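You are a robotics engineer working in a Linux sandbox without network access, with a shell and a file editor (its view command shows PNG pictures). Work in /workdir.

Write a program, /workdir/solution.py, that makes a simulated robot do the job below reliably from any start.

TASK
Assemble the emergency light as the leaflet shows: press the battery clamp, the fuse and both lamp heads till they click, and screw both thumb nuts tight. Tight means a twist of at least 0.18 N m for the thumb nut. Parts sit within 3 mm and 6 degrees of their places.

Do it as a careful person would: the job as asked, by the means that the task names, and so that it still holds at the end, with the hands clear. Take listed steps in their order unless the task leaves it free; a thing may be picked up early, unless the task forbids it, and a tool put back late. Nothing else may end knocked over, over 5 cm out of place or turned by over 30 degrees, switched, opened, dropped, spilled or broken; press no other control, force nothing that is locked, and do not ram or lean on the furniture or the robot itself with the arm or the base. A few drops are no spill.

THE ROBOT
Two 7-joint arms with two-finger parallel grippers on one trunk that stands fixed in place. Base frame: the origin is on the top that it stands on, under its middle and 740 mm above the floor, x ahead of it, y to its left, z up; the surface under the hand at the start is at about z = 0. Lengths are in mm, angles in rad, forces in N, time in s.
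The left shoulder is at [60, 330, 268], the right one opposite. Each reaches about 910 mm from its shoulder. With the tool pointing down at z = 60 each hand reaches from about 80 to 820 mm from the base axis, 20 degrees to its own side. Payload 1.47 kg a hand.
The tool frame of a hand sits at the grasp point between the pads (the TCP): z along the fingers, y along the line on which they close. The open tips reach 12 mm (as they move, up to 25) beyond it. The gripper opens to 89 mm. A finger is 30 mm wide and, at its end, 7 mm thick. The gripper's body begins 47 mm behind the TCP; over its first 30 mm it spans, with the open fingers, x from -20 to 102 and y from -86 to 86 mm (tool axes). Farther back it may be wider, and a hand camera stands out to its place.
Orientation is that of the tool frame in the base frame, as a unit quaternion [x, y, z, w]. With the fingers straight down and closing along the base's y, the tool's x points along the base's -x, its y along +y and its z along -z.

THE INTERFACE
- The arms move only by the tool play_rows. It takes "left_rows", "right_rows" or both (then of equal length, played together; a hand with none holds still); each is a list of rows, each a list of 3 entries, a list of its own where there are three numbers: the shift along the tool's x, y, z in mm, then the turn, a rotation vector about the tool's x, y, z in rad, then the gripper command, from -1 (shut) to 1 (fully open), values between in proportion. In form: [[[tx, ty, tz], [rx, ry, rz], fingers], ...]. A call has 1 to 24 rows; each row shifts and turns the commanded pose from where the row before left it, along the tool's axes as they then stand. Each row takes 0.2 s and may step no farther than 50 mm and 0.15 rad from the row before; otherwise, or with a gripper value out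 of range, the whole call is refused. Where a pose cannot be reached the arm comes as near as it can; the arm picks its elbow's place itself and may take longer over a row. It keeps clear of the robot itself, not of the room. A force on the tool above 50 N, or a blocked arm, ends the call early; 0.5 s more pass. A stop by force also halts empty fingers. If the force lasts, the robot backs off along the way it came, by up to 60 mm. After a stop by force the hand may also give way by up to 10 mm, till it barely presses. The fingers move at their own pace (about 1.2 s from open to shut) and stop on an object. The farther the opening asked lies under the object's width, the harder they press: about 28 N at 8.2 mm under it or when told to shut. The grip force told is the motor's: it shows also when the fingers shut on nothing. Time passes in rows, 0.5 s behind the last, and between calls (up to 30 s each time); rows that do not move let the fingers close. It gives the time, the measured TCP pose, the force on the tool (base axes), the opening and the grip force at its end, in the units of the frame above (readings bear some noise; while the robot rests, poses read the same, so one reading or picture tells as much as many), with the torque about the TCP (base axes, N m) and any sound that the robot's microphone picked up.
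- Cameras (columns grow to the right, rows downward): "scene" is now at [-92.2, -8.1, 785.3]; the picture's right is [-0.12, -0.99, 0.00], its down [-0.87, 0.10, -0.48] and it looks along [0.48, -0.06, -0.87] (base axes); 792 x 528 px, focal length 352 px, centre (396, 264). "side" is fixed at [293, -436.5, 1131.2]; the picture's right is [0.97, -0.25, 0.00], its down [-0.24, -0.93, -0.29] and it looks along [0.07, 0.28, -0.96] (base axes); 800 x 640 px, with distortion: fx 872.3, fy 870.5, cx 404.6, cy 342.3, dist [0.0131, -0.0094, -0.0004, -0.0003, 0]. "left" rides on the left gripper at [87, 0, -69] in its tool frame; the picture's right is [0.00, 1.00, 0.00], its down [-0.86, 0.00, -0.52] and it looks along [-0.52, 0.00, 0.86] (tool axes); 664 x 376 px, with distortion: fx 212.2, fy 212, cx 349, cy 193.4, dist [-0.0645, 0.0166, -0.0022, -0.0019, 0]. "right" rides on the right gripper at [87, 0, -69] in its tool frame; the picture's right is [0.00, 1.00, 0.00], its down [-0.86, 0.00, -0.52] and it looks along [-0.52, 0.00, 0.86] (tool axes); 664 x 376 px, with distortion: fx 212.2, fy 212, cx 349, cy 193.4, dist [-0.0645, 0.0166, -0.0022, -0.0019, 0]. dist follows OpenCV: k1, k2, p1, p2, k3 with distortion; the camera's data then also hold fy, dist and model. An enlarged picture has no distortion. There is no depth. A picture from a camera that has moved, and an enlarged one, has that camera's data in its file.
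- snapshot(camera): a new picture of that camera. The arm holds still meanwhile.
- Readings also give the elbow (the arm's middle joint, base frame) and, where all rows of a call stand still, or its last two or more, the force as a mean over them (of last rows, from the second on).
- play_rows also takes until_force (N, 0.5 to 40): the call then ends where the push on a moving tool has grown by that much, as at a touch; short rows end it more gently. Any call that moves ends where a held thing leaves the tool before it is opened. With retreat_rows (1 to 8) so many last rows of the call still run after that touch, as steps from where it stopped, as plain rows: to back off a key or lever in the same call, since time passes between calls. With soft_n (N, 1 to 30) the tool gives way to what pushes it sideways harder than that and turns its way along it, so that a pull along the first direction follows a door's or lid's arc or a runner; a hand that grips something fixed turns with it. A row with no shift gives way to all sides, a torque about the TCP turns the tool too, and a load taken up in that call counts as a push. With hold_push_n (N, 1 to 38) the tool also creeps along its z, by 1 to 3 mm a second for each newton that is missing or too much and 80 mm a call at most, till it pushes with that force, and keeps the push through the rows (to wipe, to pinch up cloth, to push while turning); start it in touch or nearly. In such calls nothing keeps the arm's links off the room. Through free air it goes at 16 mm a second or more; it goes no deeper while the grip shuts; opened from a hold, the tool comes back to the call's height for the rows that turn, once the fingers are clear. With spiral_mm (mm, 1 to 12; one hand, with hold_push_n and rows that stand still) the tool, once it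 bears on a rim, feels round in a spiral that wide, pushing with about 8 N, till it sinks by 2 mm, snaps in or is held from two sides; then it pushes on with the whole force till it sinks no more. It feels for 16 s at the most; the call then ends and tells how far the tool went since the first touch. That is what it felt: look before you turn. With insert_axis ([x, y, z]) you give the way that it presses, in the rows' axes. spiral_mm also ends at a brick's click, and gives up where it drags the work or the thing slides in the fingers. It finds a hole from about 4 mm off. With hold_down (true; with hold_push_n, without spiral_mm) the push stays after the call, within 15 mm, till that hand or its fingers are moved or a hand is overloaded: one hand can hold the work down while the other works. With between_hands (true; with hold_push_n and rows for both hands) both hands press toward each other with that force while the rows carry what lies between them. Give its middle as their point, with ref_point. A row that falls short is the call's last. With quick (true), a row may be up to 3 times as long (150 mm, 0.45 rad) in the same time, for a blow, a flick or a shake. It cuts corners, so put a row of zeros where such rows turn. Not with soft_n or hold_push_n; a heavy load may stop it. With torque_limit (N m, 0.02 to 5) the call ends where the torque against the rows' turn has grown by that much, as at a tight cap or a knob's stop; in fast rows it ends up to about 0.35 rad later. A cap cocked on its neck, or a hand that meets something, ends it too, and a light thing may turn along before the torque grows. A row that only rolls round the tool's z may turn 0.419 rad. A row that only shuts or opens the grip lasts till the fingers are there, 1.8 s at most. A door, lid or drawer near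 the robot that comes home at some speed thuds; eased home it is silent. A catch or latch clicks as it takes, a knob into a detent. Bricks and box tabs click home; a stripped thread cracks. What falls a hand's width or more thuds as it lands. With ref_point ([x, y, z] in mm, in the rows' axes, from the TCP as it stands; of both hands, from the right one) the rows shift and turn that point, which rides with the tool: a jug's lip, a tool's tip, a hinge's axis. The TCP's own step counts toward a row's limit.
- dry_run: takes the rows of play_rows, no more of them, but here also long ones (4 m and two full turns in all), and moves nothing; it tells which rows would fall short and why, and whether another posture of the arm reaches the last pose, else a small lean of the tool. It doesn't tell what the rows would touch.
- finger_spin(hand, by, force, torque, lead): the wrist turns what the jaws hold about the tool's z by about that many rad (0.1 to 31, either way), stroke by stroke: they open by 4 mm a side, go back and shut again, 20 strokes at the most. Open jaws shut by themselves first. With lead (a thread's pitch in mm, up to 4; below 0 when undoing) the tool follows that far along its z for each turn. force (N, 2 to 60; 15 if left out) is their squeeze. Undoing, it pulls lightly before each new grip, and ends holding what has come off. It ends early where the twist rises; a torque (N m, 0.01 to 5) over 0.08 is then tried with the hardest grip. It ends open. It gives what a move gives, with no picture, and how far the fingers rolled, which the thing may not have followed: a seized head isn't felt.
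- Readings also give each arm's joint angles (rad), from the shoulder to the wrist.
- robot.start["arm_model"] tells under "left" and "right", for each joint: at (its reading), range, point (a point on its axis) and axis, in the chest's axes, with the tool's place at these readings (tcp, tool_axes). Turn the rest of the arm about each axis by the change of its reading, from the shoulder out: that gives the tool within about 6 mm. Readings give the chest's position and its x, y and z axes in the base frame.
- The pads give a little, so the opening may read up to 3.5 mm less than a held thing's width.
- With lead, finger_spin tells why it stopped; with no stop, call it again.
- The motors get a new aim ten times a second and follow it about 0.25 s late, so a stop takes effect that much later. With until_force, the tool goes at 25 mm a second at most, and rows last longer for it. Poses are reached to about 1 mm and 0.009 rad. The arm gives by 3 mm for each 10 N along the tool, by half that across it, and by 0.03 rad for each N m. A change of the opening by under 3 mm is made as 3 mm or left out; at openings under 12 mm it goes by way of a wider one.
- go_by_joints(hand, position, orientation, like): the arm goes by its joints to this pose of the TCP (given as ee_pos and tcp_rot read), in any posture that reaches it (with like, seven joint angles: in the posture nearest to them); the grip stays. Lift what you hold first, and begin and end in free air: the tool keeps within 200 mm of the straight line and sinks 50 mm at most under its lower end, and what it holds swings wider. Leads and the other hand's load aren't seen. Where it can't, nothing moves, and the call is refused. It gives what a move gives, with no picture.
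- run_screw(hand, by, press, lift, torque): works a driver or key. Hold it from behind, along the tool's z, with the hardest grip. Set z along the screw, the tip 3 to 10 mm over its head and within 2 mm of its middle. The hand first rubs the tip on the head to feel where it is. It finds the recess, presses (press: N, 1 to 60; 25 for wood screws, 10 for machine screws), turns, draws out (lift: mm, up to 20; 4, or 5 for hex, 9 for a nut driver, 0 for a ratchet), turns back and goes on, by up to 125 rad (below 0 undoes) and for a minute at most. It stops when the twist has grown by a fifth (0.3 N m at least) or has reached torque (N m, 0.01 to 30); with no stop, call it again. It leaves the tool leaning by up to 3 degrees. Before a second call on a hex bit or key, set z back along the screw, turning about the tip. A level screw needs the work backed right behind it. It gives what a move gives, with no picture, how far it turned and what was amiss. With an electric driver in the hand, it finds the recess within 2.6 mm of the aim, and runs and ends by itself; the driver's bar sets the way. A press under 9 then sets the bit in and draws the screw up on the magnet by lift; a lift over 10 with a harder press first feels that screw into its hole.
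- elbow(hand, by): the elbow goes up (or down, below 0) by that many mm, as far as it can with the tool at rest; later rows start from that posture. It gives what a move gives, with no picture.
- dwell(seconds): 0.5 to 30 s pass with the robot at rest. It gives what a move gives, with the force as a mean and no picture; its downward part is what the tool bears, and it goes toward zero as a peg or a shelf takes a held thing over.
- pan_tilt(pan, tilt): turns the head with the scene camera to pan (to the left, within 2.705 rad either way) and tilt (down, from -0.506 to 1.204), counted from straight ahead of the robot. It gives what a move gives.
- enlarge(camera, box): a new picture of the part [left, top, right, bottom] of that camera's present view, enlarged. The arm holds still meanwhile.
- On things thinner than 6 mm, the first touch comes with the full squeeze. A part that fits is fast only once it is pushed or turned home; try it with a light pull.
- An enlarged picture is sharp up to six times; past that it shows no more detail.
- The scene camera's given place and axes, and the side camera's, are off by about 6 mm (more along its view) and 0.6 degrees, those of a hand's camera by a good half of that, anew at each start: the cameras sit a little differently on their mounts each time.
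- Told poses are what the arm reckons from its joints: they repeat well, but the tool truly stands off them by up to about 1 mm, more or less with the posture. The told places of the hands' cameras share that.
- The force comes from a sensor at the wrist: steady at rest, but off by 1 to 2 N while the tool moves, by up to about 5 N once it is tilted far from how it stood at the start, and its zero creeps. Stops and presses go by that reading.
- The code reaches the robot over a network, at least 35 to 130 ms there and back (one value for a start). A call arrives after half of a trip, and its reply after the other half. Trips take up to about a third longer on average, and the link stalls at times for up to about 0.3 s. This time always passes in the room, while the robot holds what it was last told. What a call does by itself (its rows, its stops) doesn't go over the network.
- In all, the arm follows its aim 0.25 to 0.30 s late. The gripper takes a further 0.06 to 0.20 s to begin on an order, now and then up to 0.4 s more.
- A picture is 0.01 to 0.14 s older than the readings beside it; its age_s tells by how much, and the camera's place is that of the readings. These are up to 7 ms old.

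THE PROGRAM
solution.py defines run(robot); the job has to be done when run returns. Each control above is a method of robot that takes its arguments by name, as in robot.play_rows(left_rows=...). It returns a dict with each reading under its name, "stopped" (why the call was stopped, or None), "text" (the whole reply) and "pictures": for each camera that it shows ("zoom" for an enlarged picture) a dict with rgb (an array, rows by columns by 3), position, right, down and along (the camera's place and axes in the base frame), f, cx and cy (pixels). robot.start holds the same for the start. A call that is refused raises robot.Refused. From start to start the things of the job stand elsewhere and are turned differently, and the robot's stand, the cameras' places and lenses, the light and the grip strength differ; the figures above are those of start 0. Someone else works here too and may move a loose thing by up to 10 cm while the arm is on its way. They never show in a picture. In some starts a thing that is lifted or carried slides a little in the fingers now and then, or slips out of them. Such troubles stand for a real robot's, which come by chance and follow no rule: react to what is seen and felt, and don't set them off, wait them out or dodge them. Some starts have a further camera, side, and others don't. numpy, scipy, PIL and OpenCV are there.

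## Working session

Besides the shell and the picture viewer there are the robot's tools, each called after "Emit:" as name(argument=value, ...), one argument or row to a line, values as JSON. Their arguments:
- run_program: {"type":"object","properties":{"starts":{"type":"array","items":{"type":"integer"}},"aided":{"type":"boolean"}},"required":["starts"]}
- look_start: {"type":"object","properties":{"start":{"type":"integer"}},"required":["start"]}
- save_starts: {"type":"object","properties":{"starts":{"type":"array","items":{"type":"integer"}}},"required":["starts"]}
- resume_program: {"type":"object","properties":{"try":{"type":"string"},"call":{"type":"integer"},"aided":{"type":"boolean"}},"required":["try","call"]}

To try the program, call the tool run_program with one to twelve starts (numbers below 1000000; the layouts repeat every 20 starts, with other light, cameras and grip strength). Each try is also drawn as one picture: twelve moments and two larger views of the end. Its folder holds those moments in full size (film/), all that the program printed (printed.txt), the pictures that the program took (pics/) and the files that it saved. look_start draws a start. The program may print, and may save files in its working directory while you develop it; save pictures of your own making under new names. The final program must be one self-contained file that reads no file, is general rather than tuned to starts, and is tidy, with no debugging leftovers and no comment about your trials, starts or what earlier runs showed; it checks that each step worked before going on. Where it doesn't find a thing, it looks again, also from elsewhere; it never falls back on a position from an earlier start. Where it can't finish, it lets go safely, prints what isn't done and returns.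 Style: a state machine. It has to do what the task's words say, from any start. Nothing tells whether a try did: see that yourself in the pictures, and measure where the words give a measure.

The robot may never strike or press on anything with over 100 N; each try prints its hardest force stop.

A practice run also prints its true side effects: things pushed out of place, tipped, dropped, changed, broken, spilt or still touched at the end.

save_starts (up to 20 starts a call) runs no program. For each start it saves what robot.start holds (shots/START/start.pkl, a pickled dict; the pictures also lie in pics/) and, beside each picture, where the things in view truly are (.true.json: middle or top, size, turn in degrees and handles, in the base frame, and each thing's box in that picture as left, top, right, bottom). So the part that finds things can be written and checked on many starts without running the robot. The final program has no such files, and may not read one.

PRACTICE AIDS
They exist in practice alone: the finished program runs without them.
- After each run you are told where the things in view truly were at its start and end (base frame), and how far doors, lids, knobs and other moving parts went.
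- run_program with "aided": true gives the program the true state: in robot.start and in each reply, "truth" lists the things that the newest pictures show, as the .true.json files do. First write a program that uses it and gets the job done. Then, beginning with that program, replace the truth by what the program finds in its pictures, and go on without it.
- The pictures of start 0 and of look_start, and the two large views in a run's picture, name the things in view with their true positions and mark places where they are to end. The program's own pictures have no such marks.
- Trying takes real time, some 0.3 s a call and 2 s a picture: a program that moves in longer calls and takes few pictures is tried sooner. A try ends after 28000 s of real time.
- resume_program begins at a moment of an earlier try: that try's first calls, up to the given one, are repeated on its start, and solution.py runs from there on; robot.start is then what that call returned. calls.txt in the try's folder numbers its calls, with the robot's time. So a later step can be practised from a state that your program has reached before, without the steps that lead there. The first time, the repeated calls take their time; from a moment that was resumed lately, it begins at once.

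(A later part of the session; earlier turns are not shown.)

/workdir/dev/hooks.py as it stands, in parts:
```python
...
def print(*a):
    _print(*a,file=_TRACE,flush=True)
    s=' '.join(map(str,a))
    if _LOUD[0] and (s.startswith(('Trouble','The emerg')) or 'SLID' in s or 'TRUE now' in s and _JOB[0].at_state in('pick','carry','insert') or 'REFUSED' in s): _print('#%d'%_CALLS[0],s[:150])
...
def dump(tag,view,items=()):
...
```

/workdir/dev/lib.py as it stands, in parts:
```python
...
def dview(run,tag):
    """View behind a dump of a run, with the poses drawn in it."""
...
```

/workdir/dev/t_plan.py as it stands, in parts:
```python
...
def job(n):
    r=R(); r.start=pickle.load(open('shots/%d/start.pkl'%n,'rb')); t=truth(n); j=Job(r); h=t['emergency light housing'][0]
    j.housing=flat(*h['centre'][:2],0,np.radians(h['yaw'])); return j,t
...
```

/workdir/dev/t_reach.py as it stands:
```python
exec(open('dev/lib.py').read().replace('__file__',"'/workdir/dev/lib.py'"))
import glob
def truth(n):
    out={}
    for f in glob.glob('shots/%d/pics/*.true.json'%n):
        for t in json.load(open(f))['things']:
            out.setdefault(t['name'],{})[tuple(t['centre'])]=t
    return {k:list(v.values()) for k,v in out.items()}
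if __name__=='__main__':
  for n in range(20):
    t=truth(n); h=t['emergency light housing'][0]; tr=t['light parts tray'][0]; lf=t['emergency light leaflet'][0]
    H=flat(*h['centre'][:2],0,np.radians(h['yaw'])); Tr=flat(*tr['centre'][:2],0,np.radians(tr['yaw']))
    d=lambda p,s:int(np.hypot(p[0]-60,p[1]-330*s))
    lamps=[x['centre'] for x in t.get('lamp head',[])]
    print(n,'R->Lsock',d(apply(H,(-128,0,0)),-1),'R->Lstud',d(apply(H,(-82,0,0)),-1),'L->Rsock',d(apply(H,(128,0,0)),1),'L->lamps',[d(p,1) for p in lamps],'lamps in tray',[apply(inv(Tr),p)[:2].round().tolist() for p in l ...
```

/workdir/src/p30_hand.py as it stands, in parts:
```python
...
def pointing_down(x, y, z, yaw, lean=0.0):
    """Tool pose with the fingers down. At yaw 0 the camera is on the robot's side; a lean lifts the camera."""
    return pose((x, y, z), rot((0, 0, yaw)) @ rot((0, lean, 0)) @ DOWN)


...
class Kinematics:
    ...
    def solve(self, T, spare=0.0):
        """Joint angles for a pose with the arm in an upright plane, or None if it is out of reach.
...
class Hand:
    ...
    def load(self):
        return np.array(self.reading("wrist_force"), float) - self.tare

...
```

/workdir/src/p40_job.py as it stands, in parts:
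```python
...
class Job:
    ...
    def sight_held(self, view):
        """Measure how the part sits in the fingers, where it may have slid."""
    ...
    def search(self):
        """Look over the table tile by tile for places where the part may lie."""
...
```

```bash
cd /workdir/runs/012_start11 && awk '/== pick fuse/{f=1} f' trace.txt | head -90 | cut -c1-220; ls d*.jpg | tail -40 | tr '\n' ' '
```

```text
== pick fuse #192
  plan right w 5 pick lean 0.00 head -1.6 put lean 0.00 head -1.9 up [0. 0. 1.] at [469.  53.  18.] seat tips [0. 0. 9.]
   #193 t250 r go_by_joints/pick p[310.0, -308.3, 138.6] F[0.4, 0.0, 0.0] gap 28.2/0.2 
   #194 t251 r rows/travel p[310.0, -308.6, 138.7] F[0.5, 0.1, 0.0] gap 28.2/0.1 
   #195 t253 r rows/set_gap p[310.0, -308.6, 138.7] F[0.3, 0.3, 0.1] gap 17.9/0.0 
  fit/sight_part d [-0.59, 0.62, 0.02] r[0.0, 0.001, 0.005] at [309.1, -308.4, 4.0] share 1.00 n123 d062 0.0s
  locate/sight_part d [-0.59, 0.66, 0.08] r[-0.0, 0.0, 0.006] at [309.1, -308.4, 4.1] share 1.00 n123 d063 0.4s
   #197 t254 r rows/move p[308.8, -307.7, 139.1] F[0.6, 0.0, -0.2] gap 17.9/0.0 
   #198 t259 r rows/move{'until_force': 5} p[308.9, -307.8, 59.4] F[0.5, 0.0, 0.0] gap 17.9/0.0 
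  fit/sight_part d [0.12, -0.08, 0.03] r[0.001, 0.001, -0.001] at [309.2, -308.4, 4.0] share 0.98 n123 d064 0.0s
   #200 t260 r rows/move p[309.0, -307.8, 55.7] F[0.3, 0.2, -0.6] gap 17.9/0.0 
   #201 t262 r rows/move{'until_force': 5} p[308.9, -308.2, 38.0] F[0.6, 0.3, -0.2] gap 17.9/0.1 
   #202 t264 r rows/set_gap p[308.9, -308.2, 38.0] F[0.5, 0.4, -0.2] gap 5.1/26.6 
== carry fuse #202
   #203 t266 r rows/move p[308.9, -307.9, 61.6] F[0.7, 0.1, -0.3] gap 5.1/26.3 
   #204 t267 r rows/move p[309.4, -308.1, 139.3] F[0.8, 0.3, 0.0] gap 5.1/26.9 
   #205 t270 r go_by_joints/carry p[469.7, 52.0, 138.6] F[0.2, 0.2, -0.1] gap 5.1/27.0 
   #206 t272 r rows/travel p[469.2, 53.2, 138.8] F[0.1, 0.0, -0.2] gap 5.1/26.7 
  TRUE held blade fuse off(tool) [-1.0, 0.2, 3.1] tilt 0 SLID
  fit/sight_held d [0.03, -0.4, 0.07] r[-0.0, 0.0, 0.001] at [468.7, 53.1, 104.9] share 0.13 n90 d065 0.0s
  locate/sight_held d [1.1, -0.43, 7.51] r[-0.003, 0.351, -0.001] at [470.2, 57.8, 113.3] share 0.55 n105 d066 0.5s
  TRUE held blade fuse off(tool) [-2.3, 0.6, 10.9] tilt 0 SLID
  locate/sight_housing d [-0.4, -0.35, 0.04] r[0.0, 0.0, 0.0] at [496.7, 87.8, 0.1] share 0.79 n664 d067 0.2s
  fit/sight_housing d [0.25, 0.06, 0.02] r[0.0, 0.0, -0.0] at [496.7, 87.5, 0.1] share 0.97 n227 d068 0.0s
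   #209 t274 r rows/move p[470.5, 58.0, 130.3] F[1.0, -0.1, 0.2] gap 5.1/26.3 
== insert fuse #209
   #210 t278 r rows/move{'until_force': 5} p[470.3, 57.1, 60.0] F[0.6, 0.6, 0.0] gap 5.1/26.2 
  TRUE held blade fuse off(tool) [-2.5, 0.3, 11.2] tilt 20 SLID
  fit/sight_held d [0.04, 0.18, 0.32] r[-0.001, 0.0, 0.002] at [468.8, 52.9, 34.8] share 0.48 n105 d069 0.0s
  locate/sight_housing d [1.03, -0.18, -0.05] r[0.001, 0.0, 0.002] at [496.1, 86.6, -0.0] share 0.81 n466 d070 0.3s
  fit/sight_housing d [-0.01, 0.11, -0.03] r[-0.0, 0.0, -0.0] at [496.3, 86.6, -0.1] share 0.98 n144 d071 0.0s
   #212 t280 r rows/move{'until_force': 5} p[470.9, 57.7, 58.7] F[0.6, 0.4, 0.1] gap 5.1/26.9 stopped in row 5 (right hand): TOUCH
Trouble in insert: stopped in row 5 (right hand): the force on the tool changed by as much as was asked; the commanded pose now lies on the row's line, as far along as the tool got
== back_off fuse #212
== carry fuse #212
   #213 t282 r rows/move p[471.0, 57.9, 82.5] F[0.3, 0.1, -0.2] gap 5.1/26.5 
   #214 t284 r rows/move p[470.4, 58.3, 130.4] F[0.8, 0.4, -0.1] gap 5.1/27.1 
   #215 t285 r go_by_joints/carry p[469.6, 56.8, 130.0] F[0.7, 0.0, -0.4] gap 5.1/26.4 
   #216 t286 r rows/travel p[469.6, 56.9, 130.0] F[0.5, -0.1, -0.4] gap 5.1/26.3 
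  TRUE held blade fuse off(tool) [-2.0, 0.7, 11.4] tilt 20 SLID
  fit/sight_held d [-0.02, -0.36, -0.34] r[0.003, -0.001, 0.0] at [467.8, 52.8, 104.4] share 0.18 n111 d072 0.0s
  locate/sight_held d [1.14, -0.6, 12.11] r[0.0, 0.042, 0.003] at [467.3, 52.2, 116.9] share 0.63 n93 d073 0.4s
  TRUE held blade fuse off(tool) [3.0, 0.3, 22.5] tilt 20 SLID
  locate/sight_housing d [-0.52, 0.06, -0.07] r[0.0, 0.0, -0.001] at [496.5, 87.1, -0.0] share 0.75 n695 d074 0.3s
  fit/sight_housing d [-0.05, 0.08, -0.0] r[0.0, 0.0, -0.0] at [496.6, 87.1, -0.1] share 0.99 n214 d075 0.0s
   #219 t288 r rows/move p[471.0, 58.3, 118.0] F[0.4, 0.2, -0.3] gap 5.1/26.4 
== insert fuse #219
   #220 t291 r rows/move{'until_force': 5} p[471.7, 59.5, 57.8] F[0.3, 0.5, 0.4] gap 5.1/26.5 stopped in row 16 (right hand): TOUCH
Trouble in insert: stopped in row 16 (right hand): the force on the tool changed by as much as was asked; the commanded pose now lies on the row's line, as far along as the tool got
== back_off fuse #220
== carry fuse #220
   #221 t293 r rows/move p[471.2, 58.7, 81.2] F[0.5, 0.3, 0.0] gap 5.1/26.7 
   #222 t295 r rows/move p[471.2, 58.8, 118.0] F[0.8, 0.0, -0.1] gap 5.1/26.6 
   #223 t296 r go_by_joints/carry p[471.2, 58.7, 117.8] F[0.8, 0.0, -0.1] gap 5.1/26.6 
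   #224 t297 r rows/travel p[471.2, 58.7, 117.9] F[0.6, 0.2, -0.3] gap 5.1/26.7 
  TRUE held blade fuse off(tool) [3.6, 1.0, 22.7] tilt 23 SLID
  fit/sight_held d [0.01, -0.02, 0.12] r[-0.001, 0.001, 0.0] at [468.6, 53.5, 105.2] share 0.41 n92 d076 0.0s
  locate/sight_held d [-0.14, 0.01, -1.8] r[-0.001, 0.159, 0.0] at [468.6, 53.2, 103.4] share 0.59 n83 d077 0.3s
  TRUE held blade fuse off(tool) [4.6, 1.0, 20.3] tilt 23 SLID
  locate/sight_housing d [0.0, -0.05, 0.1] r[0.0, 0.001, 0.001] at [496.6, 87.1, 0.1] share 0.91 n697 d078 0.3s
  fit/sight_housing d [-0.02, -0.02, 0.05] r[0.0, 0.0, -0.0] at [496.6, 87.1, 0.2] share 0.99 n214 d079 0.0s
   #227 t299 r rows/move p[471.5, 60.3, 118.6] F[0.5, 0.3, -0.1] gap 5.1/26.3 
== insert fuse #227
   #228 t303 r rows/move{'until_force': 5} p[472.8, 61.4, 59.5] F[0.4, 0.3, 0.3] gap 5.1/26.7 stopped in row 16 (right hand): TOUCH
Trouble in insert: stopped in row 16 (right hand): the force on the tool changed by as much as was asked; the commanded pose now lies on the row's line, as far along as the tool got
== back_off fuse #228
== carry fuse #228
   #229 t305 r rows/move p[472.4, 60.9, 84.1] F[0.4, 0.4, 0.0] gap 5.1/26.7 
   #230 t306 r rows/move p[472.5, 60.7, 118.4] F[0.7, 0.0, -0.2] gap 5.1/26.4 
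   #231 t307 r go_by_joints/carry p[472.5, 60.6, 118.3] F[0.8, 0.2, -0.3] gap 5.1/26.9 
   #232 t308 r rows/travel p[472.5, 60.7, 118.3] F[0.7, 0.2, -0.3] gap 5.1/27.3 
  TRUE held blade fuse off(tool) [6.4, 0.8, 22.1] tilt 30 SLID
  fit/sight_held d [-0.03, -0.0, -0.61] r[-0.001, -0.003, -0.0] at [469.2, 53.2, 104.3] share 0.42 n82 d080 0.0s
  locate/sight_held d [-0.15, -0.0, -3.27] r[-0.001, 0.06, -0.0] at [469.2, 53.2, 101.7] share 0.50 n81 d081 0.3s
Trouble in carry: cannot see how the fuse sits in the fingers
== back_off fuse #233
== carry fuse #233
   #234 t309 r go_by_joints/carry p[472.5, 60.7, 118.3] F[0.7, 0.2, -0.2] gap 5.1/26.4 
   #235 t310 r rows/travel p[472.5, 60.7, 118.3] F[0.7, 0.1, -0.3] gap 5.1/26.7 
  TRUE held blade fuse off(tool) [6.4, 0.8, 22.1] tilt 30 SLID
  fit/sight_held d [-0.03, -0.0, -0.6] r[-0.001, -0.003, -0.0] at [469.2, 53.2, 104.3] share 0.44 n82 d082 0.0s
  locate/sight_held d [-0.14, 0.06, -6.11] r[-0.001, 0.337, 0.0] at [469.2, 53.0, 98.9] share 0.30 n100 d083 0.3s
Trouble in carry: cannot see how the fuse sits in the fingers
== back_off fuse #236
== carry fuse #236
   #237 t311 r go_by_joints/carry p[472.5, 60.6, 118.3] F[0.7, 0.2, -0.1] gap 5.1/26.6 
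   #238 t312 r rows/travel p[472.5, 60.7, 118.3] F[0.7, 0.4, -0.3] gap 5.1/27.1 
  TRUE held blade fuse off(tool) [6.4, 0.8, 22.1] tilt 30 SLID
  fit/sight_held d [-0.03, 0.0, -0.63] r[-0.001, -0.003, -0.0] at [469.2, 53.2, 104.3] share 0.43 n82 d084 0.0s
  locate/sight_held d [-0.13, 0.05, -5.93] r[-0.001, 0.314, 0.0] at [469.2, 53.0, 99.1] share 0.26 n93 d085 0.3s
d060_sight_part-fuse.jpg d061_sight_part-fuse.jpg d062_sight_part-fuse.jpg d063_sight_part-fuse.jpg d064_sight_part-fuse.jpg d065_sight_held-fuse.jpg d066_sight_held-fuse.jpg d067_sight_housing-fuse.jpg d068_sight_housing-fuse.jpg d069_sight_held-fuse.jpg d070_sight_housing-fuse.jpg d071_sight_housing-fuse.jpg d072_sight_held-fuse.jpg d073_sight_held-fuse.jpg d074_sight_housing-fuse.jpg d075_sight_housing-fuse.jpg d076_sight_held-fuse.jpg d077_sight_held-fuse.jpg d078_sight_housing-fuse.jpg d079_sight_housing-fuse.jpg d080_sight_held-fuse.jpg d081_sight_held-fuse.jpg d082_sight_held-fuse.jpg d083_sight_held-fuse.jpg d084_sight_held-fuse.jpg d085_sight_held-fuse.jpg d086_sight_held-fuse.jpg d087_sight_held-fuse.jpg d088_sight_held-fuse.jpg d089_sight_held-fuse.jpg d090_sight_held-fuse.jpg d091_sight_held-fuse.jpg d092_sight_held-fuse.jpg d093_sight_held-fuse.jpg d094_sight_held-fuse.jpg d095_sight_held-fuse.jpg d096_sight_held-fuse.jpg d097_sight_held-fuse.jpg d098_sight_held-fuse.jpg d099_sight_held-fuse.jpg 
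```

```bash
cd /workdir/runs/012_start11 && python3 ../../dev/sheet.py /workdir/tmp/s.png 3 d064*.jpg d065*.jpg d066*.jpg d069*.jpg d073*.jpg d077*.jpg; cat ../../dev/lib.py ../../dev/sheet.py
```

```text
import glob,os,json,pickle
from PIL import Image
_root=os.path.dirname(os.path.dirname(os.path.abspath(__file__)))
for _f in sorted(glob.glob(_root+'/src/p*.py')):
    exec(compile(open(_f).read(),_f,'exec'))
def loadpic(path):
    c=json.load(open(path.replace('.png','.json')))
    c['rgb']=np.array(Image.open(path).convert('RGB')); return c
def sheet(ims,cols,path):
    h=max(i.shape[0] for i in ims); w=max(i.shape[1] for i in ims)
    rows=(len(ims)+cols-1)//cols
    W=np.zeros((rows*h,cols*w,3),np.uint8)
    for k,i in enumerate(ims): W[(k//cols)*h:(k//cols)*h+i.shape[0],(k%cols)*w:(k%cols)*w+i.shape[1]]=i
    Image.fromarray(W).save(path)
def overlay(v,items,reach=4,gamma=0.75):
    im=(255*(v.rgb/255.)**gamma).astype(np.uint8).copy()
    for sh,T in items:
        e=v.edges(sh,T); d,s=v.find_edges(e.uv,e.normal,reach)
        for u,dd,ss in zip(e.uv,d,s):
            col=(0,255,0) if (abs(dd)<1.5 and ss>2.5) else (255,0,255)
            cv2.circle(im,(int(u[0]*16),int(u[1]*16)),14,col,-1,cv2.LINE_AA,4)
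    return im
def dview(run,tag):
    """View behind a dump of a run, with the poses drawn in it."""
    f=glob.glob('%s/%s/%s*.pkl'%(_root,run,tag))[0]; m=pickle.load(open(f,'rb'))
    j=np.array(Image.open(f[:-4]+'.jpg').convert('L').resize((83,47)),float); best=None
    for p in sorted(glob.glob('%s/%s/pics/*_zoom.json'%(_root,run))):
        c=json.load(open(p))
        if np.abs(np.array(c['position'])-m['told'][:3,3]).max()<3 and np.abs(np.array(c['along'])-m['told'][:3,2]).max()<1e-3:
            v=View(loadpic(p[:-5]+'.png')); g=np.array(Image.fromarray((255*(v.rgb/255.)**.75).astype(np.uint8)).convert('L').resize((83,47)),float)
            d=np.abs(g-j).mean()
            if best is None or d<best[0]: best=(d,v)
    v=best[1]; v.told=m['told']; v.T=m['T']; v.tool=m['tool']; return v,m['items']
import sys,glob
from PIL import Image
out=sys.argv[1]; cols=int(sys.argv[2]); files=sys.argv[3:]
ims=[Image.open(f).convert('RGB') for f in files]
w,h=664,376
if cols>2: w,h=1600//cols,int(1600//cols*376/664)
S=Image.new('RGB',(w*cols,h*((len(ims)+cols-1)//cols)))
for i,im in enumerate(ims): S.paste(im.resize((w,h),Image.LANCZOS),((i%cols)*w,(i//cols)*h))
S.save(out)
```

View /workdir/tmp/s.png

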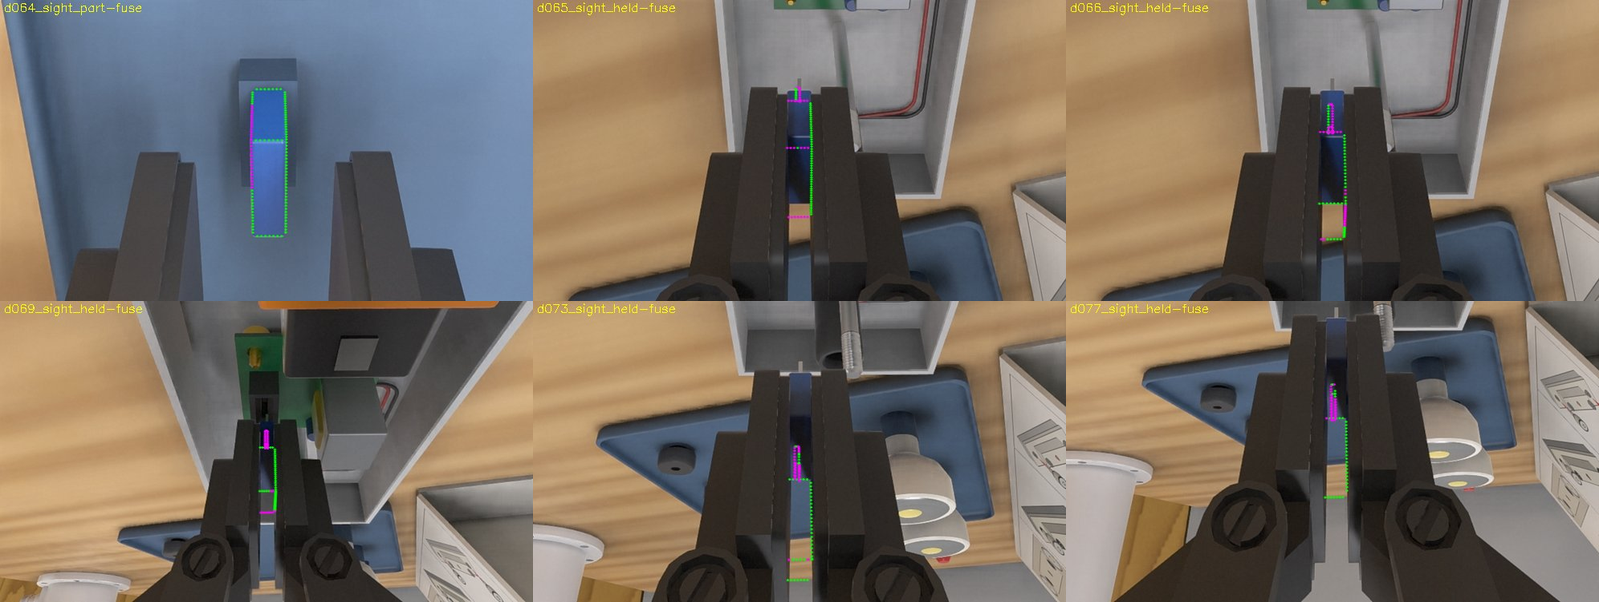

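```bash
cd /workdir && for r in runs/*/; do [ -f $r/trace.txt ] && grep -A3 'SLID' $r/trace.txt | grep -E 'SLID|sight_held' | cut -c1-150 | awk -v r=$r 'NR<=6{print r, $0}'; done | cut -c1-170
```

```text
runs/008_start3/   TRUE held light cover off(tool) [0.5, 0.4, 5.6] tilt 0 SLID
runs/008_start3/   fit/sight_held d [0.42, -0.06, -0.03] r[0.001, 0.004, -0.001] at [368.4, 90.1, 105.1] share 0.20 n216 d087 0.0s
runs/008_start3/   locate/sight_held d [-0.19, 0.11, -5.55] r[0.001, -0.005, -0.001] at [368.6, 90.5, 99.5] share 0.92 n232 d088 0.6s
runs/009_start0/   TRUE held backup battery off(tool) [2.4, -0.8, -0.6] tilt 0 SLID
runs/009_start0/   fit/sight_held d [0.08, -0.03, -0.05] r[-0.001, -0.0, 0.001] at [454.7, 84.4, 32.3] share 0.78 n201 d019 0.0s
runs/009_start11/   TRUE held battery clamp off(tool) [-0.2, 0.2, 4.1] tilt 0 SLID
runs/009_start11/   fit/sight_held d [-0.01, 0.05, -0.23] r[0.0, -0.0, -0.0] at [508.9, 125.3, 104.2] share 0.15 n142 d030 0.0s
runs/009_start11/   locate/sight_held d [0.08, -0.01, -4.1] r[-0.0, 0.002, -0.001] at [508.8, 125.2, 100.3] share 0.99 n146 d031 0.3s
runs/009_start11/   TRUE held charger board off(tool) [0.5, -0.1, 5.2] tilt 0 SLID
runs/009_start11/   fit/sight_held d [-0.01, -0.02, 0.0] r[-0.004, -0.0, 0.003] at [483.8, 48.4, 30.3] share 0.28 n276 d053 0.0s
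runs/009_start11/   locate/sight_held d [-0.12, 0.08, -5.13] r[-0.0, -0.009, 0.002] at [484.0, 48.3, 25.1] share 0.87 n284 d054 0.3s
runs/009_start13/   TRUE held lamp head off(tool) [2.2, -0.1, -1.1] tilt 0 SLID
runs/009_start13/   fit/sight_held d [0.08, 0.14, 0.48] r[0.002, 0.003, -0.0] at [487.2, 205.1, 104.9] share 0.90 n253 d139 0.0s
runs/009_start13/   TRUE held lamp head off(tool) [2.2, -0.2, -0.6] tilt 0 SLID
runs/009_start16/   TRUE held battery clamp off(tool) [-0.6, 0.3, 7.8] tilt 1 SLID
runs/009_start16/   fit/sight_held d [0.07, -0.05, -0.03] r[-0.0, -0.001, 0.0] at [444.7, 81.5, 105.1] share 0.25 n192 d031 0.0s
runs/009_start16/   locate/sight_held d [1.51, -0.1, -8.05] r[0.0, -0.002, -0.0] at [444.7, 80.0, 97.1] share 0.94 n152 d032 0.5s
runs/009_start19/   TRUE held backup battery off(tool) [0.0, -0.4, 3.1] tilt 0 SLID
runs/009_start19/   fit/sight_held d [0.14, -0.07, -0.65] r[0.001, -0.007, 0.0] at [485.3, 134.7, 104.4] share 0.34 n209 d016 0.0s
runs/009_start19/   locate/sight_held d [0.4, -0.07, -2.69] r[0.001, -0.005, 0.0] at [485.3, 134.5, 102.4] share 0.83 n209 d017 0.4s
runs/010_start20/   TRUE held battery clamp off(tool) [0.2, 0.4, 3.7] tilt 0 SLID
runs/010_start20/   fit/sight_held d [0.21, -0.06, 0.22] r[-0.0, 0.0, -0.001] at [452.5, 85.6, 105.2] share 0.36 n185 d031 0.0s
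runs/010_start20/   locate/sight_held d [0.77, -0.04, -4.6] r[-0.0, 0.032, -0.0] at [452.5, 85.6, 100.4] share 0.91 n190 d032 0.6s
runs/010_start26/   TRUE held backup battery off(tool) [0.2, -0.3, 11.8] tilt 0 SLID
runs/010_start26/   fit/sight_held d [0.04, -0.02, -0.57] r[0.001, 0.002, -0.002] at [507.2, 118.9, 104.2] share 0.27 n209 d016 0.0s
runs/010_start26/   locate/sight_held d [-0.1, 0.01, -11.83] r[-0.001, -0.005, 0.0] at [507.2, 118.8, 93.0] share 0.79 n209 d017 0.5s
runs/010_start26/   TRUE held charger board off(tool) [0.2, -0.3, 6.0] tilt 1 SLID
runs/010_start26/   fit/sight_held d [0.02, -0.34, -0.29] r[-0.003, -0.001, 0.001] at [500.7, 37.8, 104.8] share 0.23 n270 d047 0.0s
runs/010_start26/   locate/sight_held d [0.18, 0.12, -5.94] r[0.002, -0.017, -0.001] at [501.2, 37.3, 99.1] share 0.80 n282 d048 0.6s
runs/010_start27/   TRUE held battery clamp off(tool) [0.5, -0.5, 2.4] tilt 0 SLID
runs/010_start27/   fit/sight_held d [0.05, -0.16, -0.53] r[0.001, -0.0, 0.001] at [496.3, 26.4, 104.2] share 0.18 n166 d036 0.0s
runs/010_start27/   locate/sight_held d [0.29, -0.24, -2.51] r[0.0, 0.009, -0.002] at [496.2, 26.3, 102.2] share 0.93 n168 d037 0.4s
runs/010_start32/   TRUE held backup battery off(tool) [1.2, -1.0, 5.8] tilt 0 SLID
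runs/010_start32/   fit/sight_held d [0.02, 0.11, -0.52] r[-0.001, -0.005, -0.001] at [447.2, 80.9, 104.3] share 0.38 n209 d016 0.0s
runs/010_start32/   locate/sight_held d [-0.04, 0.05, -6.03] r[0.0, -0.008, -0.002] at [447.2, 80.9, 98.8] share 0.87 n209 d017 0.5s
runs/012_start11/   TRUE held blade fuse off(tool) [-1.0, 0.2, 3.1] tilt 0 SLID
runs/012_start11/   fit/sight_held d [0.03, -0.4, 0.07] r[-0.0, 0.0, 0.001] at [468.7, 53.1, 104.9] share 0.13 n90 d065 0.0s
runs/012_start11/   locate/sight_held d [1.1, -0.43, 7.51] r[-0.003, 0.351, -0.001] at [470.2, 57.8, 113.3] share 0.55 n105 d066 0.5s
runs/012_start11/   TRUE held blade fuse off(tool) [-2.3, 0.6, 10.9] tilt 0 SLID
runs/012_start11/   TRUE held blade fuse off(tool) [-2.5, 0.3, 11.2] tilt 20 SLID
runs/012_start11/   fit/sight_held d [0.04, 0.18, 0.32] r[-0.001, 0.0, 0.002] at [468.8, 52.9, 34.8] share 0.48 n105 d069 0.0s
runs/012_start12/   TRUE held blade fuse off(tool) [-3.6, 1.0, 1.8] tilt 3 SLID
runs/012_start12/   fit/sight_held d [-0.04, -0.02, 0.04] r[-0.0, 0.002, -0.001] at [448.5, -1.8, 35.3] share 0.72 n43 d069 0.0s
```

```bash
cd /workdir/runs/012_start12 && awk '/== pick fuse/{f=1} /== find test/{f=0} f' trace.txt | head -70 | cut -c1-200; python3 ../../dev/sheet.py /workdir/tmp/s.png 3 d06[4-9]*.jpg
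```

```text
== pick fuse #195
  plan right w 5 pick lean 0.60 head -1.6 put lean 0.60 head 1.8 up [0. 0. 1.] at [449.  -2.  18.] seat tips [-5.5  0.  16.9]
   #196 t269 r go_by_joints/pick p[239.2, -353.9, 141.9] F[0.2, 0.0, 0.0] gap 28.1/0.1 
   #197 t270 r rows/travel p[239.3, -353.9, 141.9] F[0.3, -0.1, 0.0] gap 28.1/0.1 
   #198 t272 r rows/set_gap p[239.3, -353.9, 141.9] F[0.3, -0.1, 0.1] gap 18.1/0.2 
  fit/sight_part d [0.06, 0.22, 0.03] r[0.001, 0.008, 0.006] at [239.5, -345.2, 4.0] share 1.00 n74 d063 0.0s
  locate/sight_part d [0.06, 0.23, 0.04] r[0.0, 0.008, 0.007] at [239.5, -345.2, 4.0] share 1.00 n74 d064 0.3s
   #200 t274 r rows/move p[239.4, -353.9, 141.9] F[0.1, -0.1, 0.2] gap 18.1/0.0 
   #201 t278 r rows/move{'until_force': 5} p[239.1, -353.6, 61.9] F[0.2, 0.2, 0.3] gap 18.1/0.0 
  fit/sight_part d [0.22, -0.15, 0.09] r[0.0, 0.011, -0.006] at [239.7, -345.3, 4.1] share 0.90 n74 d065 0.0s
   #203 t280 r rows/move p[239.1, -353.6, 58.6] F[0.1, 0.0, 0.1] gap 18.1/0.0 
   #204 t282 r rows/move{'until_force': 5} p[239.4, -353.8, 40.4] F[0.5, 0.0, -0.1] gap 18.1/0.1 
   #205 t283 r rows/set_gap p[239.4, -353.9, 40.4] F[0.7, 0.2, -0.2] gap 5.1/26.4 
== carry fuse #205
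   #206 t286 r rows/move p[239.1, -353.7, 64.5] F[-0.2, -0.4, 0.2] gap 5.1/26.1 
   #207 t288 r rows/move p[239.4, -354.1, 140.9] F[-0.1, 0.0, -0.2] gap 5.1/26.6 
   #208 go_by_joints REFUSED it found no way there; nothing moved
   #209 t291 r go_by_joints/travel p[376.8, -296.2, 176.5] F[0.0, -0.1, 0.0] gap 5.1/26.5 
   #210 t292 r rows/travel p[376.7, -296.4, 176.6] F[0.0, -0.1, 0.0] gap 5.1/26.6 
   #211 t296 r go_by_joints/travel p[447.4, 7.0, 140.9] F[0.2, -0.1, 0.0] gap 5.1/26.6 
   #212 t297 r rows/travel p[447.5, 6.6, 141.1] F[0.1, -0.1, 0.1] gap 5.1/26.2 
  TRUE held blade fuse off(tool) [-1.5, 0.9, -1.1] tilt 1 
  fit/sight_held d [-0.09, -0.29, -0.01] r[-0.0, 0.004, 0.001] at [449.7, -1.7, 104.6] share 0.93 n43 d066 0.0s
  TRUE held blade fuse off(tool) [-1.6, 1.2, -1.2] tilt 1 
  locate/sight_housing d [0.21, 0.27, 0.14] r[-0.0, -0.0, 0.0] at [456.4, 41.7, 0.1] share 0.92 n265 d067 0.2s
  fit/sight_housing d [-0.21, -0.02, 0.03] r[-0.0, -0.0, -0.0] at [456.5, 41.5, 0.2] share 0.84 n130 d068 0.0s
   #215 t299 r rows/move p[447.5, 6.6, 141.1] F[0.0, -0.1, 0.0] gap 5.1/27.2 
== insert fuse #215
   #216 t303 r rows/move{'until_force': 5} p[446.3, 6.6, 71.7] F[0.2, -0.1, 0.2] gap 5.1/26.5 
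  TRUE held blade fuse off(tool) [-3.6, 1.0, 1.8] tilt 3 SLID
  fit/sight_held d [-0.04, -0.02, 0.04] r[-0.0, 0.002, -0.001] at [448.5, -1.8, 35.3] share 0.72 n43 d069 0.0s
  locate/sight_housing d [0.14, 0.58, 0.04] r[-0.0, 0.0, 0.001] at [455.8, 41.5, 0.0] share 0.91 n177 d070 0.2s
  fit/sight_housing d [-0.04, -0.14, 0.06] r[-0.0, 0.0, -0.0] at [456.0, 41.5, 0.1] share 0.96 n62 d071 0.0s
   #218 t305 r rows/move{'until_force': 5} p[446.6, 7.1, 66.1] F[-0.1, -0.2, 0.4] gap 5.1/26.9 
   #219 t306 r rows/press p[446.5, 5.9, 65.0] F[0.6, -0.5, 0.3] gap 5.1/26.6 
   #220 t307 r rows/press p[446.6, 6.3, 63.8] F[-0.6, -2.3, 3.0] gap 5.1/26.2 
   #221 t308 r rows/press p[446.5, 6.3, 63.7] F[0.8, -1.9, 4.2] gap 5.1/26.6 
   #222 t309 r rows/press p[446.3, 6.1, 63.3] F[2.2, -0.8, 4.9] gap 5.1/26.8 
   #223 t310 r rows/press p[446.3, 5.9, 63.1] F[1.9, -1.1, 6.4] gap 5.1/26.6 
   #224 t310 r rows/press p[446.3, 5.9, 62.7] F[1.0, -0.8, 10.1] gap 5.1/26.6 
   #225 t311 r rows/press p[446.5, 6.0, 62.3] F[0.3, -1.5, 12.2] gap 5.1/26.5 
   #226 t312 r rows/press p[446.4, 6.0, 62.1] F[0.8, -1.0, 15.2] gap 5.1/26.6 
   #227 t313 r rows/press p[446.3, 5.8, 61.2] F[0.3, -0.3, 17.2] gap 5.1/26.8 
   #228 t314 r rows/press p[446.4, 5.9, 60.7] F[-0.7, -1.1, 20.2] gap 5.1/26.6 
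   #229 t315 r rows/press p[446.1, 5.9, 60.6] F[0.7, -0.4, 21.6] gap 5.1/27.3 
   #230 t316 r rows/press p[446.1, 6.2, 57.6] F[1.6, 0.7, 19.6] gap 5.1/26.9 heard: snap
   #231 t317 r rows/press p[446.5, 6.4, 57.6] F[2.9, -0.1, -0.5] gap 5.1/26.7 
   #232 t318 r rows/set_gap p[445.8, 6.8, 57.8] F[0.5, -0.5, -0.2] gap 12.7/0.0 
== check fuse #232
   #233 t320 r rows/move p[445.6, 6.3, 73.5] F[0.1, -0.1, -0.2] gap 12.7/0.1 
  TRUE now blade fuse [447.0, -1.0, 28.0] yaw 102.0 tilt 3
   #235 t322 r rows/move p[445.9, 6.7, 97.2] F[0.3, -0.4, -0.4] gap 12.7/0.0 
   #236 t324 r rows/move p[445.6, 6.4, 138.7] F[0.3, -0.2, -0.7] gap 12.7/0.1 
   #237 t326 r rows/move p[448.6, -1.4, 138.3] F[0.1, 0.0, -0.5] gap 12.7/0.1 
  locate/sight_housing d [0.24, -0.15, 0.17] r[-0.0, 0.0, -0.002] at [456.2, 41.8, 0.2] share 0.87 n664 d072 0.2s
  fit/sight_housing d [-0.17, -0.02, 0.03] r[-0.0, -0.0, 0.0] at [456.2, 41.6, 0.2] share 0.95 n274 d073 0.0s
  fit/check d [-0.17, 0.01, -0.55] r[-0.002, -0.003, -0.005] share 0.59 n123 d074
  fit/check d [-0.3, 0.91, -0.21] r[0.01, -0.002, 0.019] share 0.86 n183 d075
  fit/check d [-0.31, 0.86, -0.2] r[0.008, -0.002, 0.015] share 0.87 n183 d076
The fuse is in place.
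```

View /workdir/tmp/s.png

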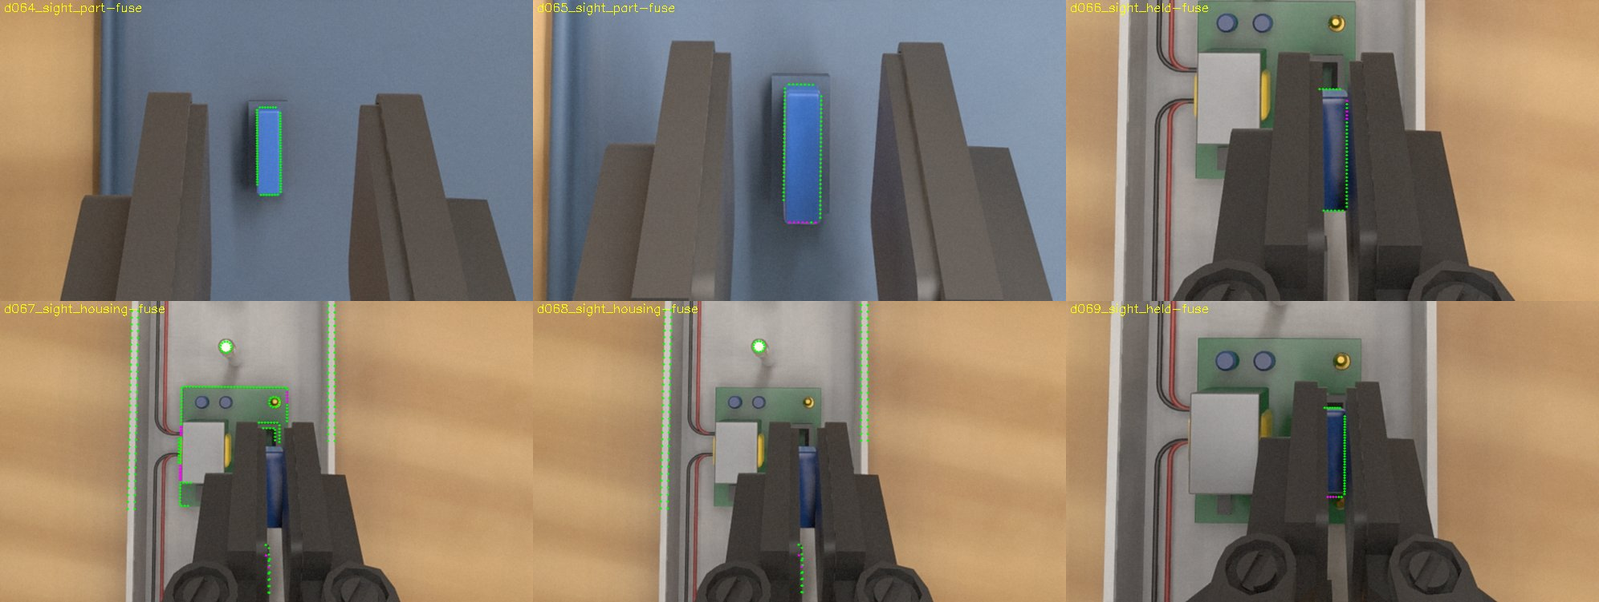

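```bash
cd /workdir && cat dev/t_plan.py && time python3 dev/t_plan.py 2>&1 | cut -c1-220; python3 - <<'E'
import pickle,numpy as np
s=pickle.load(open('shots/12/start.pkl','rb'))
print(np.array(s['arm_model']['right']['range']))
E
```

```text
exec(open('dev/t_reach.py').read().split("if __name__")[0])
import time
class R:
    class Refused(Exception): pass
names={'battery':'backup battery','battery clamp':'battery clamp','charger board':'charger board','fuse':'blade fuse','test plunger':'test plunger','cover':'light cover','thumb nut':'thumb nut','lamp head':'lamp head'}
def job(n):
    r=R(); r.start=pickle.load(open('shots/%d/start.pkl'%n,'rb')); t=truth(n); j=Job(r); h=t['emergency light housing'][0]
    j.housing=flat(*h['centre'][:2],0,np.radians(h['yaw'])); return j,t
def advance(j):
    j.placed.include(j.thing.shape,j.step.seat); j.assembly=Shape().include(HOUSING.shape).include(j.placed,weight=.5); j.todo.pop(0)
if __name__ == '__main__':
  for n in range(20):
    j,t=job(n); out=[]; t0=time.time()
    while j.todo:
        th=j.thing; c=t.get(names[th.name],[])
        if c:
            c.sort(key=lambda x:np.linalg.norm(np.array(x['centre'][:2])-j.seat[:2,3])); x=c.pop(0)
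            j.part=flat(*x['centre'][:2],th.floor,np.radians(x['yaw']) if th.turns else 0)
            try:
                p=j.planner().usual(j.part); lean=lean_of(p.grip)
                f=fouls(p.target@p.grip,p.width,j.assembly,j.housing); g=fouls(p.part@p.grip,p.width+13,j.assembly,j.housing)
                out.append('%s:%s%s%s%s'%(th.name.split()[-1][:4],p.hand.side[0],'/%.2f,%.0f'%(lean,wrap(yaw_of(p.target)-yaw_of(j.housing))) if lean>.01 else '','!' if f else '','?' if g else ''))
            except Trouble: out.append(th.name+':NONE')
        advance(j)
    print(n,' '.join(out),'%.0fs'%(time.time()-t0))
0 batt:r clam:r boar:r fuse:r/0.60,-3 plun:r! cove:l nut:l nut:r/0.45,0 head:r head:r 7s
1 batt:r clam:r boar:r fuse:r/0.30,0 plun:r! cove:l nut:r nut:r head:r head:r 6s
2 batt:r clam:r boar:r fuse:r plun:r! cove:l nut:l nut:r head:r head:r 5s
3 batt:r clam:r boar:r fuse:r/0.30,0 plun:r! cove:l nut:l nut:r head:l head:r 6s
4 batt:r clam:r boar:r fuse:r/0.30,0 plun:r! cove:l nut:l nut:r head:l head:r 6s
5 batt:r clam:r boar:r fuse:r/0.30,0 plun:r! cove:l nut:l nut:r head:l head:r 6s
6 batt:r clam:r boar:r fuse:r plun:r! cove:l nut:l nut:r head:l head:r 6s
7 batt:r clam:r boar:r fuse:r plun:r! cove:l nut:r nut:r/0.30,0 head:r head:r 6s
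8 batt:r clam:r boar:r fuse:r plun:r! cove:l nut:l nut:r head:l head:r 5s
9 batt:r clam:r boar:r fuse:r plun:r! cove:l nut:l nut:r head:l head:r 6s
10 batt:r clam:r boar:r fuse:r plun:r! cove:l nut:l nut:r head:r head:r 5s
11 batt:r clam:r boar:r fuse:r plun:r! cove:l nut:l nut:r head:l head:r 5s
12 batt:r clam:r boar:r fuse:r/0.60,-3 plun:r! cove:l nut:l nut:r/0.30,0 head:r head:r 7s
13 batt:r clam:r boar:r fuse:r plun:r! cove:l nut:l nut:r head:l head:r 4s
14 batt:r clam:r boar:r fuse:r/0.30,0 plun:r! cove:l nut:l nut:r head:l head:r 5s
15 batt:r clam:r boar:r fuse:r plun:r! cove:l nut:r/0.30,0 nut:r/0.30,0 head:r head:r 5s
16 batt:r clam:r boar:r fuse:r/0.45,-3 plun:r! cove:l nut:l nut:r/0.45,0 head:r head:r 6s
17 batt:r clam:r boar:r fuse:r/0.30,0 plun:r! cove:l nut:l nut:r head:l head:r 4s
18 batt:r clam:r boar:r fuse:r plun:r! cove:l nut:l nut:r head:l head:r 5s
19 batt:r clam:r boar:r fuse:r plun:r! cove:l nut:l nut:r head:l head:r 5s
[[-3.05433  3.05433]
 [-2.02458  2.05949]
 [-3.05433  3.05433]
 [-0.05236  3.15905]
 [-3.05433  3.05433]
 [-1.65806  3.10669]
 [-3.05433  3.05433]]
real	1m51.655s
user	1m43.205s
sys	0m0.285s
```

```bash
cd /workdir && cat dev/t_reach.py; cat > tmp/t1.py <<'E'
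exec(open('dev/t_plan.py').read().split("if __name__ == '__main__':\n  for")[0])
np.set_printoptions(suppress=True,precision=2,linewidth=200)
j,t=job(12); arm=j.hands['right'].arm
print(arm.points, arm.axes, arm.zero)
for z in (38,138):
  for yaw in (-1.6,1.54):
    for lean in (0,.3,.45,.6):
        T=pointing_down(240,-345,z,yaw,lean); print(z,yaw,lean,arm.solve(T,0),arm.solve(T,1))
E
python3 tmp/t1.py
```

```text
exec(open('dev/lib.py').read().replace('__file__',"'/workdir/dev/lib.py'"))
import glob
def truth(n):
    out={}
    for f in glob.glob('shots/%d/pics/*.true.json'%n):
        for t in json.load(open(f))['things']:
            out.setdefault(t['name'],{})[tuple(t['centre'])]=t
    return {k:list(v.values()) for k,v in out.items()}
if __name__=='__main__':
  for n in range(20):
    t=truth(n); h=t['emergency light housing'][0]; tr=t['light parts tray'][0]; lf=t['emergency light leaflet'][0]
    H=flat(*h['centre'][:2],0,np.radians(h['yaw'])); Tr=flat(*tr['centre'][:2],0,np.radians(tr['yaw']))
    d=lambda p,s:int(np.hypot(p[0]-60,p[1]-330*s))
    lamps=[x['centre'] for x in t.get('lamp head',[])]
    print(n,'R->Lsock',d(apply(H,(-128,0,0)),-1),'R->Lstud',d(apply(H,(-82,0,0)),-1),'L->Rsock',d(apply(H,(128,0,0)),1),'L->lamps',[d(p,1) for p in lamps],'lamps in tray',[apply(inv(Tr),p)[:2].round().tolist() for p in lamps],'leaf',lf['centre'],lf['size'],lf['yaw'],lf['tilt'],'tray',tr['centre'][:2],tr['size'])
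[[  60.  -329.9  268.1]
 [  60.  -329.9  268.1]
 [ -32.7 -499.1  488.7]
 [   3.8 -478.1  520.1]
 [ 271.5 -266.6  602.9]
 [ 271.5 -266.6  602.9]
 [ 328.  -215.8  505.8]] [[ 0.    0.    1.  ]
 [-0.88  0.48  0.  ]
 [-0.32 -0.58  0.75]
 [-0.65  0.71  0.27]
 [ 0.74  0.67  0.02]
 [-0.67  0.74  0.  ]
 [-0.    0.   -1.  ]] [ 1.07 -0.72 -0.43  2.22 -0.28  1.6  -2.41]
38 -1.6 0 None None
38 -1.6 0.3 None None
38 -1.6 0.45 [-0.46 -0.44 -0.    3.11  0.6   0.77 -2.5 ] None
38 -1.6 0.6 [-0.59 -0.29 -0.    3.02  0.67  0.88 -2.69] [-0.59 -0.29 -0.    3.02  0.67  0.88 -2.69]
38 1.54 0 None None
38 1.54 0.3 None None
38 1.54 0.45 [ 0.3  -0.48 -0.    3.14 -0.64  0.75  2.44] None
38 1.54 0.6 [ 0.44 -0.33  0.    3.06 -0.72  0.86  2.65] [ 0.44 -0.33  0.    3.06 -0.72  0.86  2.65]
138 -1.6 0 [-0.08 -1.13 -0.    3.08 -0.    1.19 -1.62] None
138 -1.6 0.3 [-0.42 -0.99  0.    3.04  0.29  1.23 -2.08] [-0.42 -0.99  0.    3.04  0.29  1.23 -2.08]
138 -1.6 0.45 [-0.56 -0.86 -0.    3.    0.4   1.28 -2.28] [-0.56 -0.86 -0.    3.    0.4   1.28 -2.28]
138 -1.6 0.6 [-0.68 -0.71 -0.    2.95  0.48  1.33 -2.44] [-0.68 -0.71 -0.    2.95  0.48  1.33 -2.44]
138 1.54 0 [-0.08 -1.13 -0.    3.08 -0.    1.19  1.52] None
138 1.54 0.3 [ 0.27 -1.04 -0.    3.06 -0.3   1.23  1.99] [ 0.27 -1.04 -0.    3.06 -0.3   1.23  1.99]
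138 1.54 0.45 [ 0.42 -0.93  0.    3.03 -0.42  1.27  2.2 ] [ 0.42 -0.93 -0.    3.03 -0.42  1.27  2.2 ]
138 1.54 0.6 [ 0.55 -0.78  0.    2.98 -0.51  1.33  2.38] [ 0.55 -0.78  0.    2.98 -0.51  1.33  2.38]
```

```bash
cd /workdir && cat > dev/mk_held.py <<'E'
exec(open('dev/lib.py').read().replace('__file__',"'/workdir/dev/lib.py'"))
import re,sys
out=[]
for run in sorted(glob.glob('runs/009_*')+glob.glob('runs/012_*')):
    lines=open(run+'/trace.txt').read().split('\n'); rec=[]
    state=None
    for i,l in enumerate(lines):
        if l.startswith('== '): state=l.split()[1]
        m=re.search(r'fit/sight_held.*share (\S+) n\d+ (d\d+)',l)
        if m:
            tag,share=m.group(2),float(m.group(1)); m2=re.search(r'locate/sight_held.*share (\S+) n\d+ (d\d+)',lines[i+1])
            if m2: tag,share=m2.group(2),float(m2.group(1))
            rec.append((tag,share,state))
    for tag,share,state in rec:
        name=glob.glob('%s/%s*.pkl'%(run,tag))[0].split('sight_held-')[1][:-4].replace('-',' ')
        if name!='fuse' and (state!='carry' or int(run.split('start')[1])%3): continue
        if run.endswith('012_start11') and name=='fuse' and tag>'d066': continue
        v,items=dview(run,tag); m=pickle.load(open(glob.glob('%s/%s*.pkl'%(run,tag))[0],'rb'))
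        sts=sorted(glob.glob(run+'/state*.pkl')); st=[s for s in sts if int(s[-8:-4])<m['call']][-1]; st=pickle.load(open(st,'rb'))
        out.append(dict(run=run,tag=tag,name=name,state=state,share=share,png=cv2.imencode('.png',v.rgb)[1],T=v.T,f=v.f,c=v.c,dist=v.dist,tool=v.tool,gap=m['gap'],part=items[0],housing=st['housing'],left=st['left'],held=st['held']))
    print(run,len(out),flush=True)
pickle.dump(out,open('tmp/held.pk','wb'))
E
time python3 dev/mk_held.py | tail -1
```

```text
runs/012_start15 68
real	0m12.082s
user	0m5.554s
sys	0m0.922s
```

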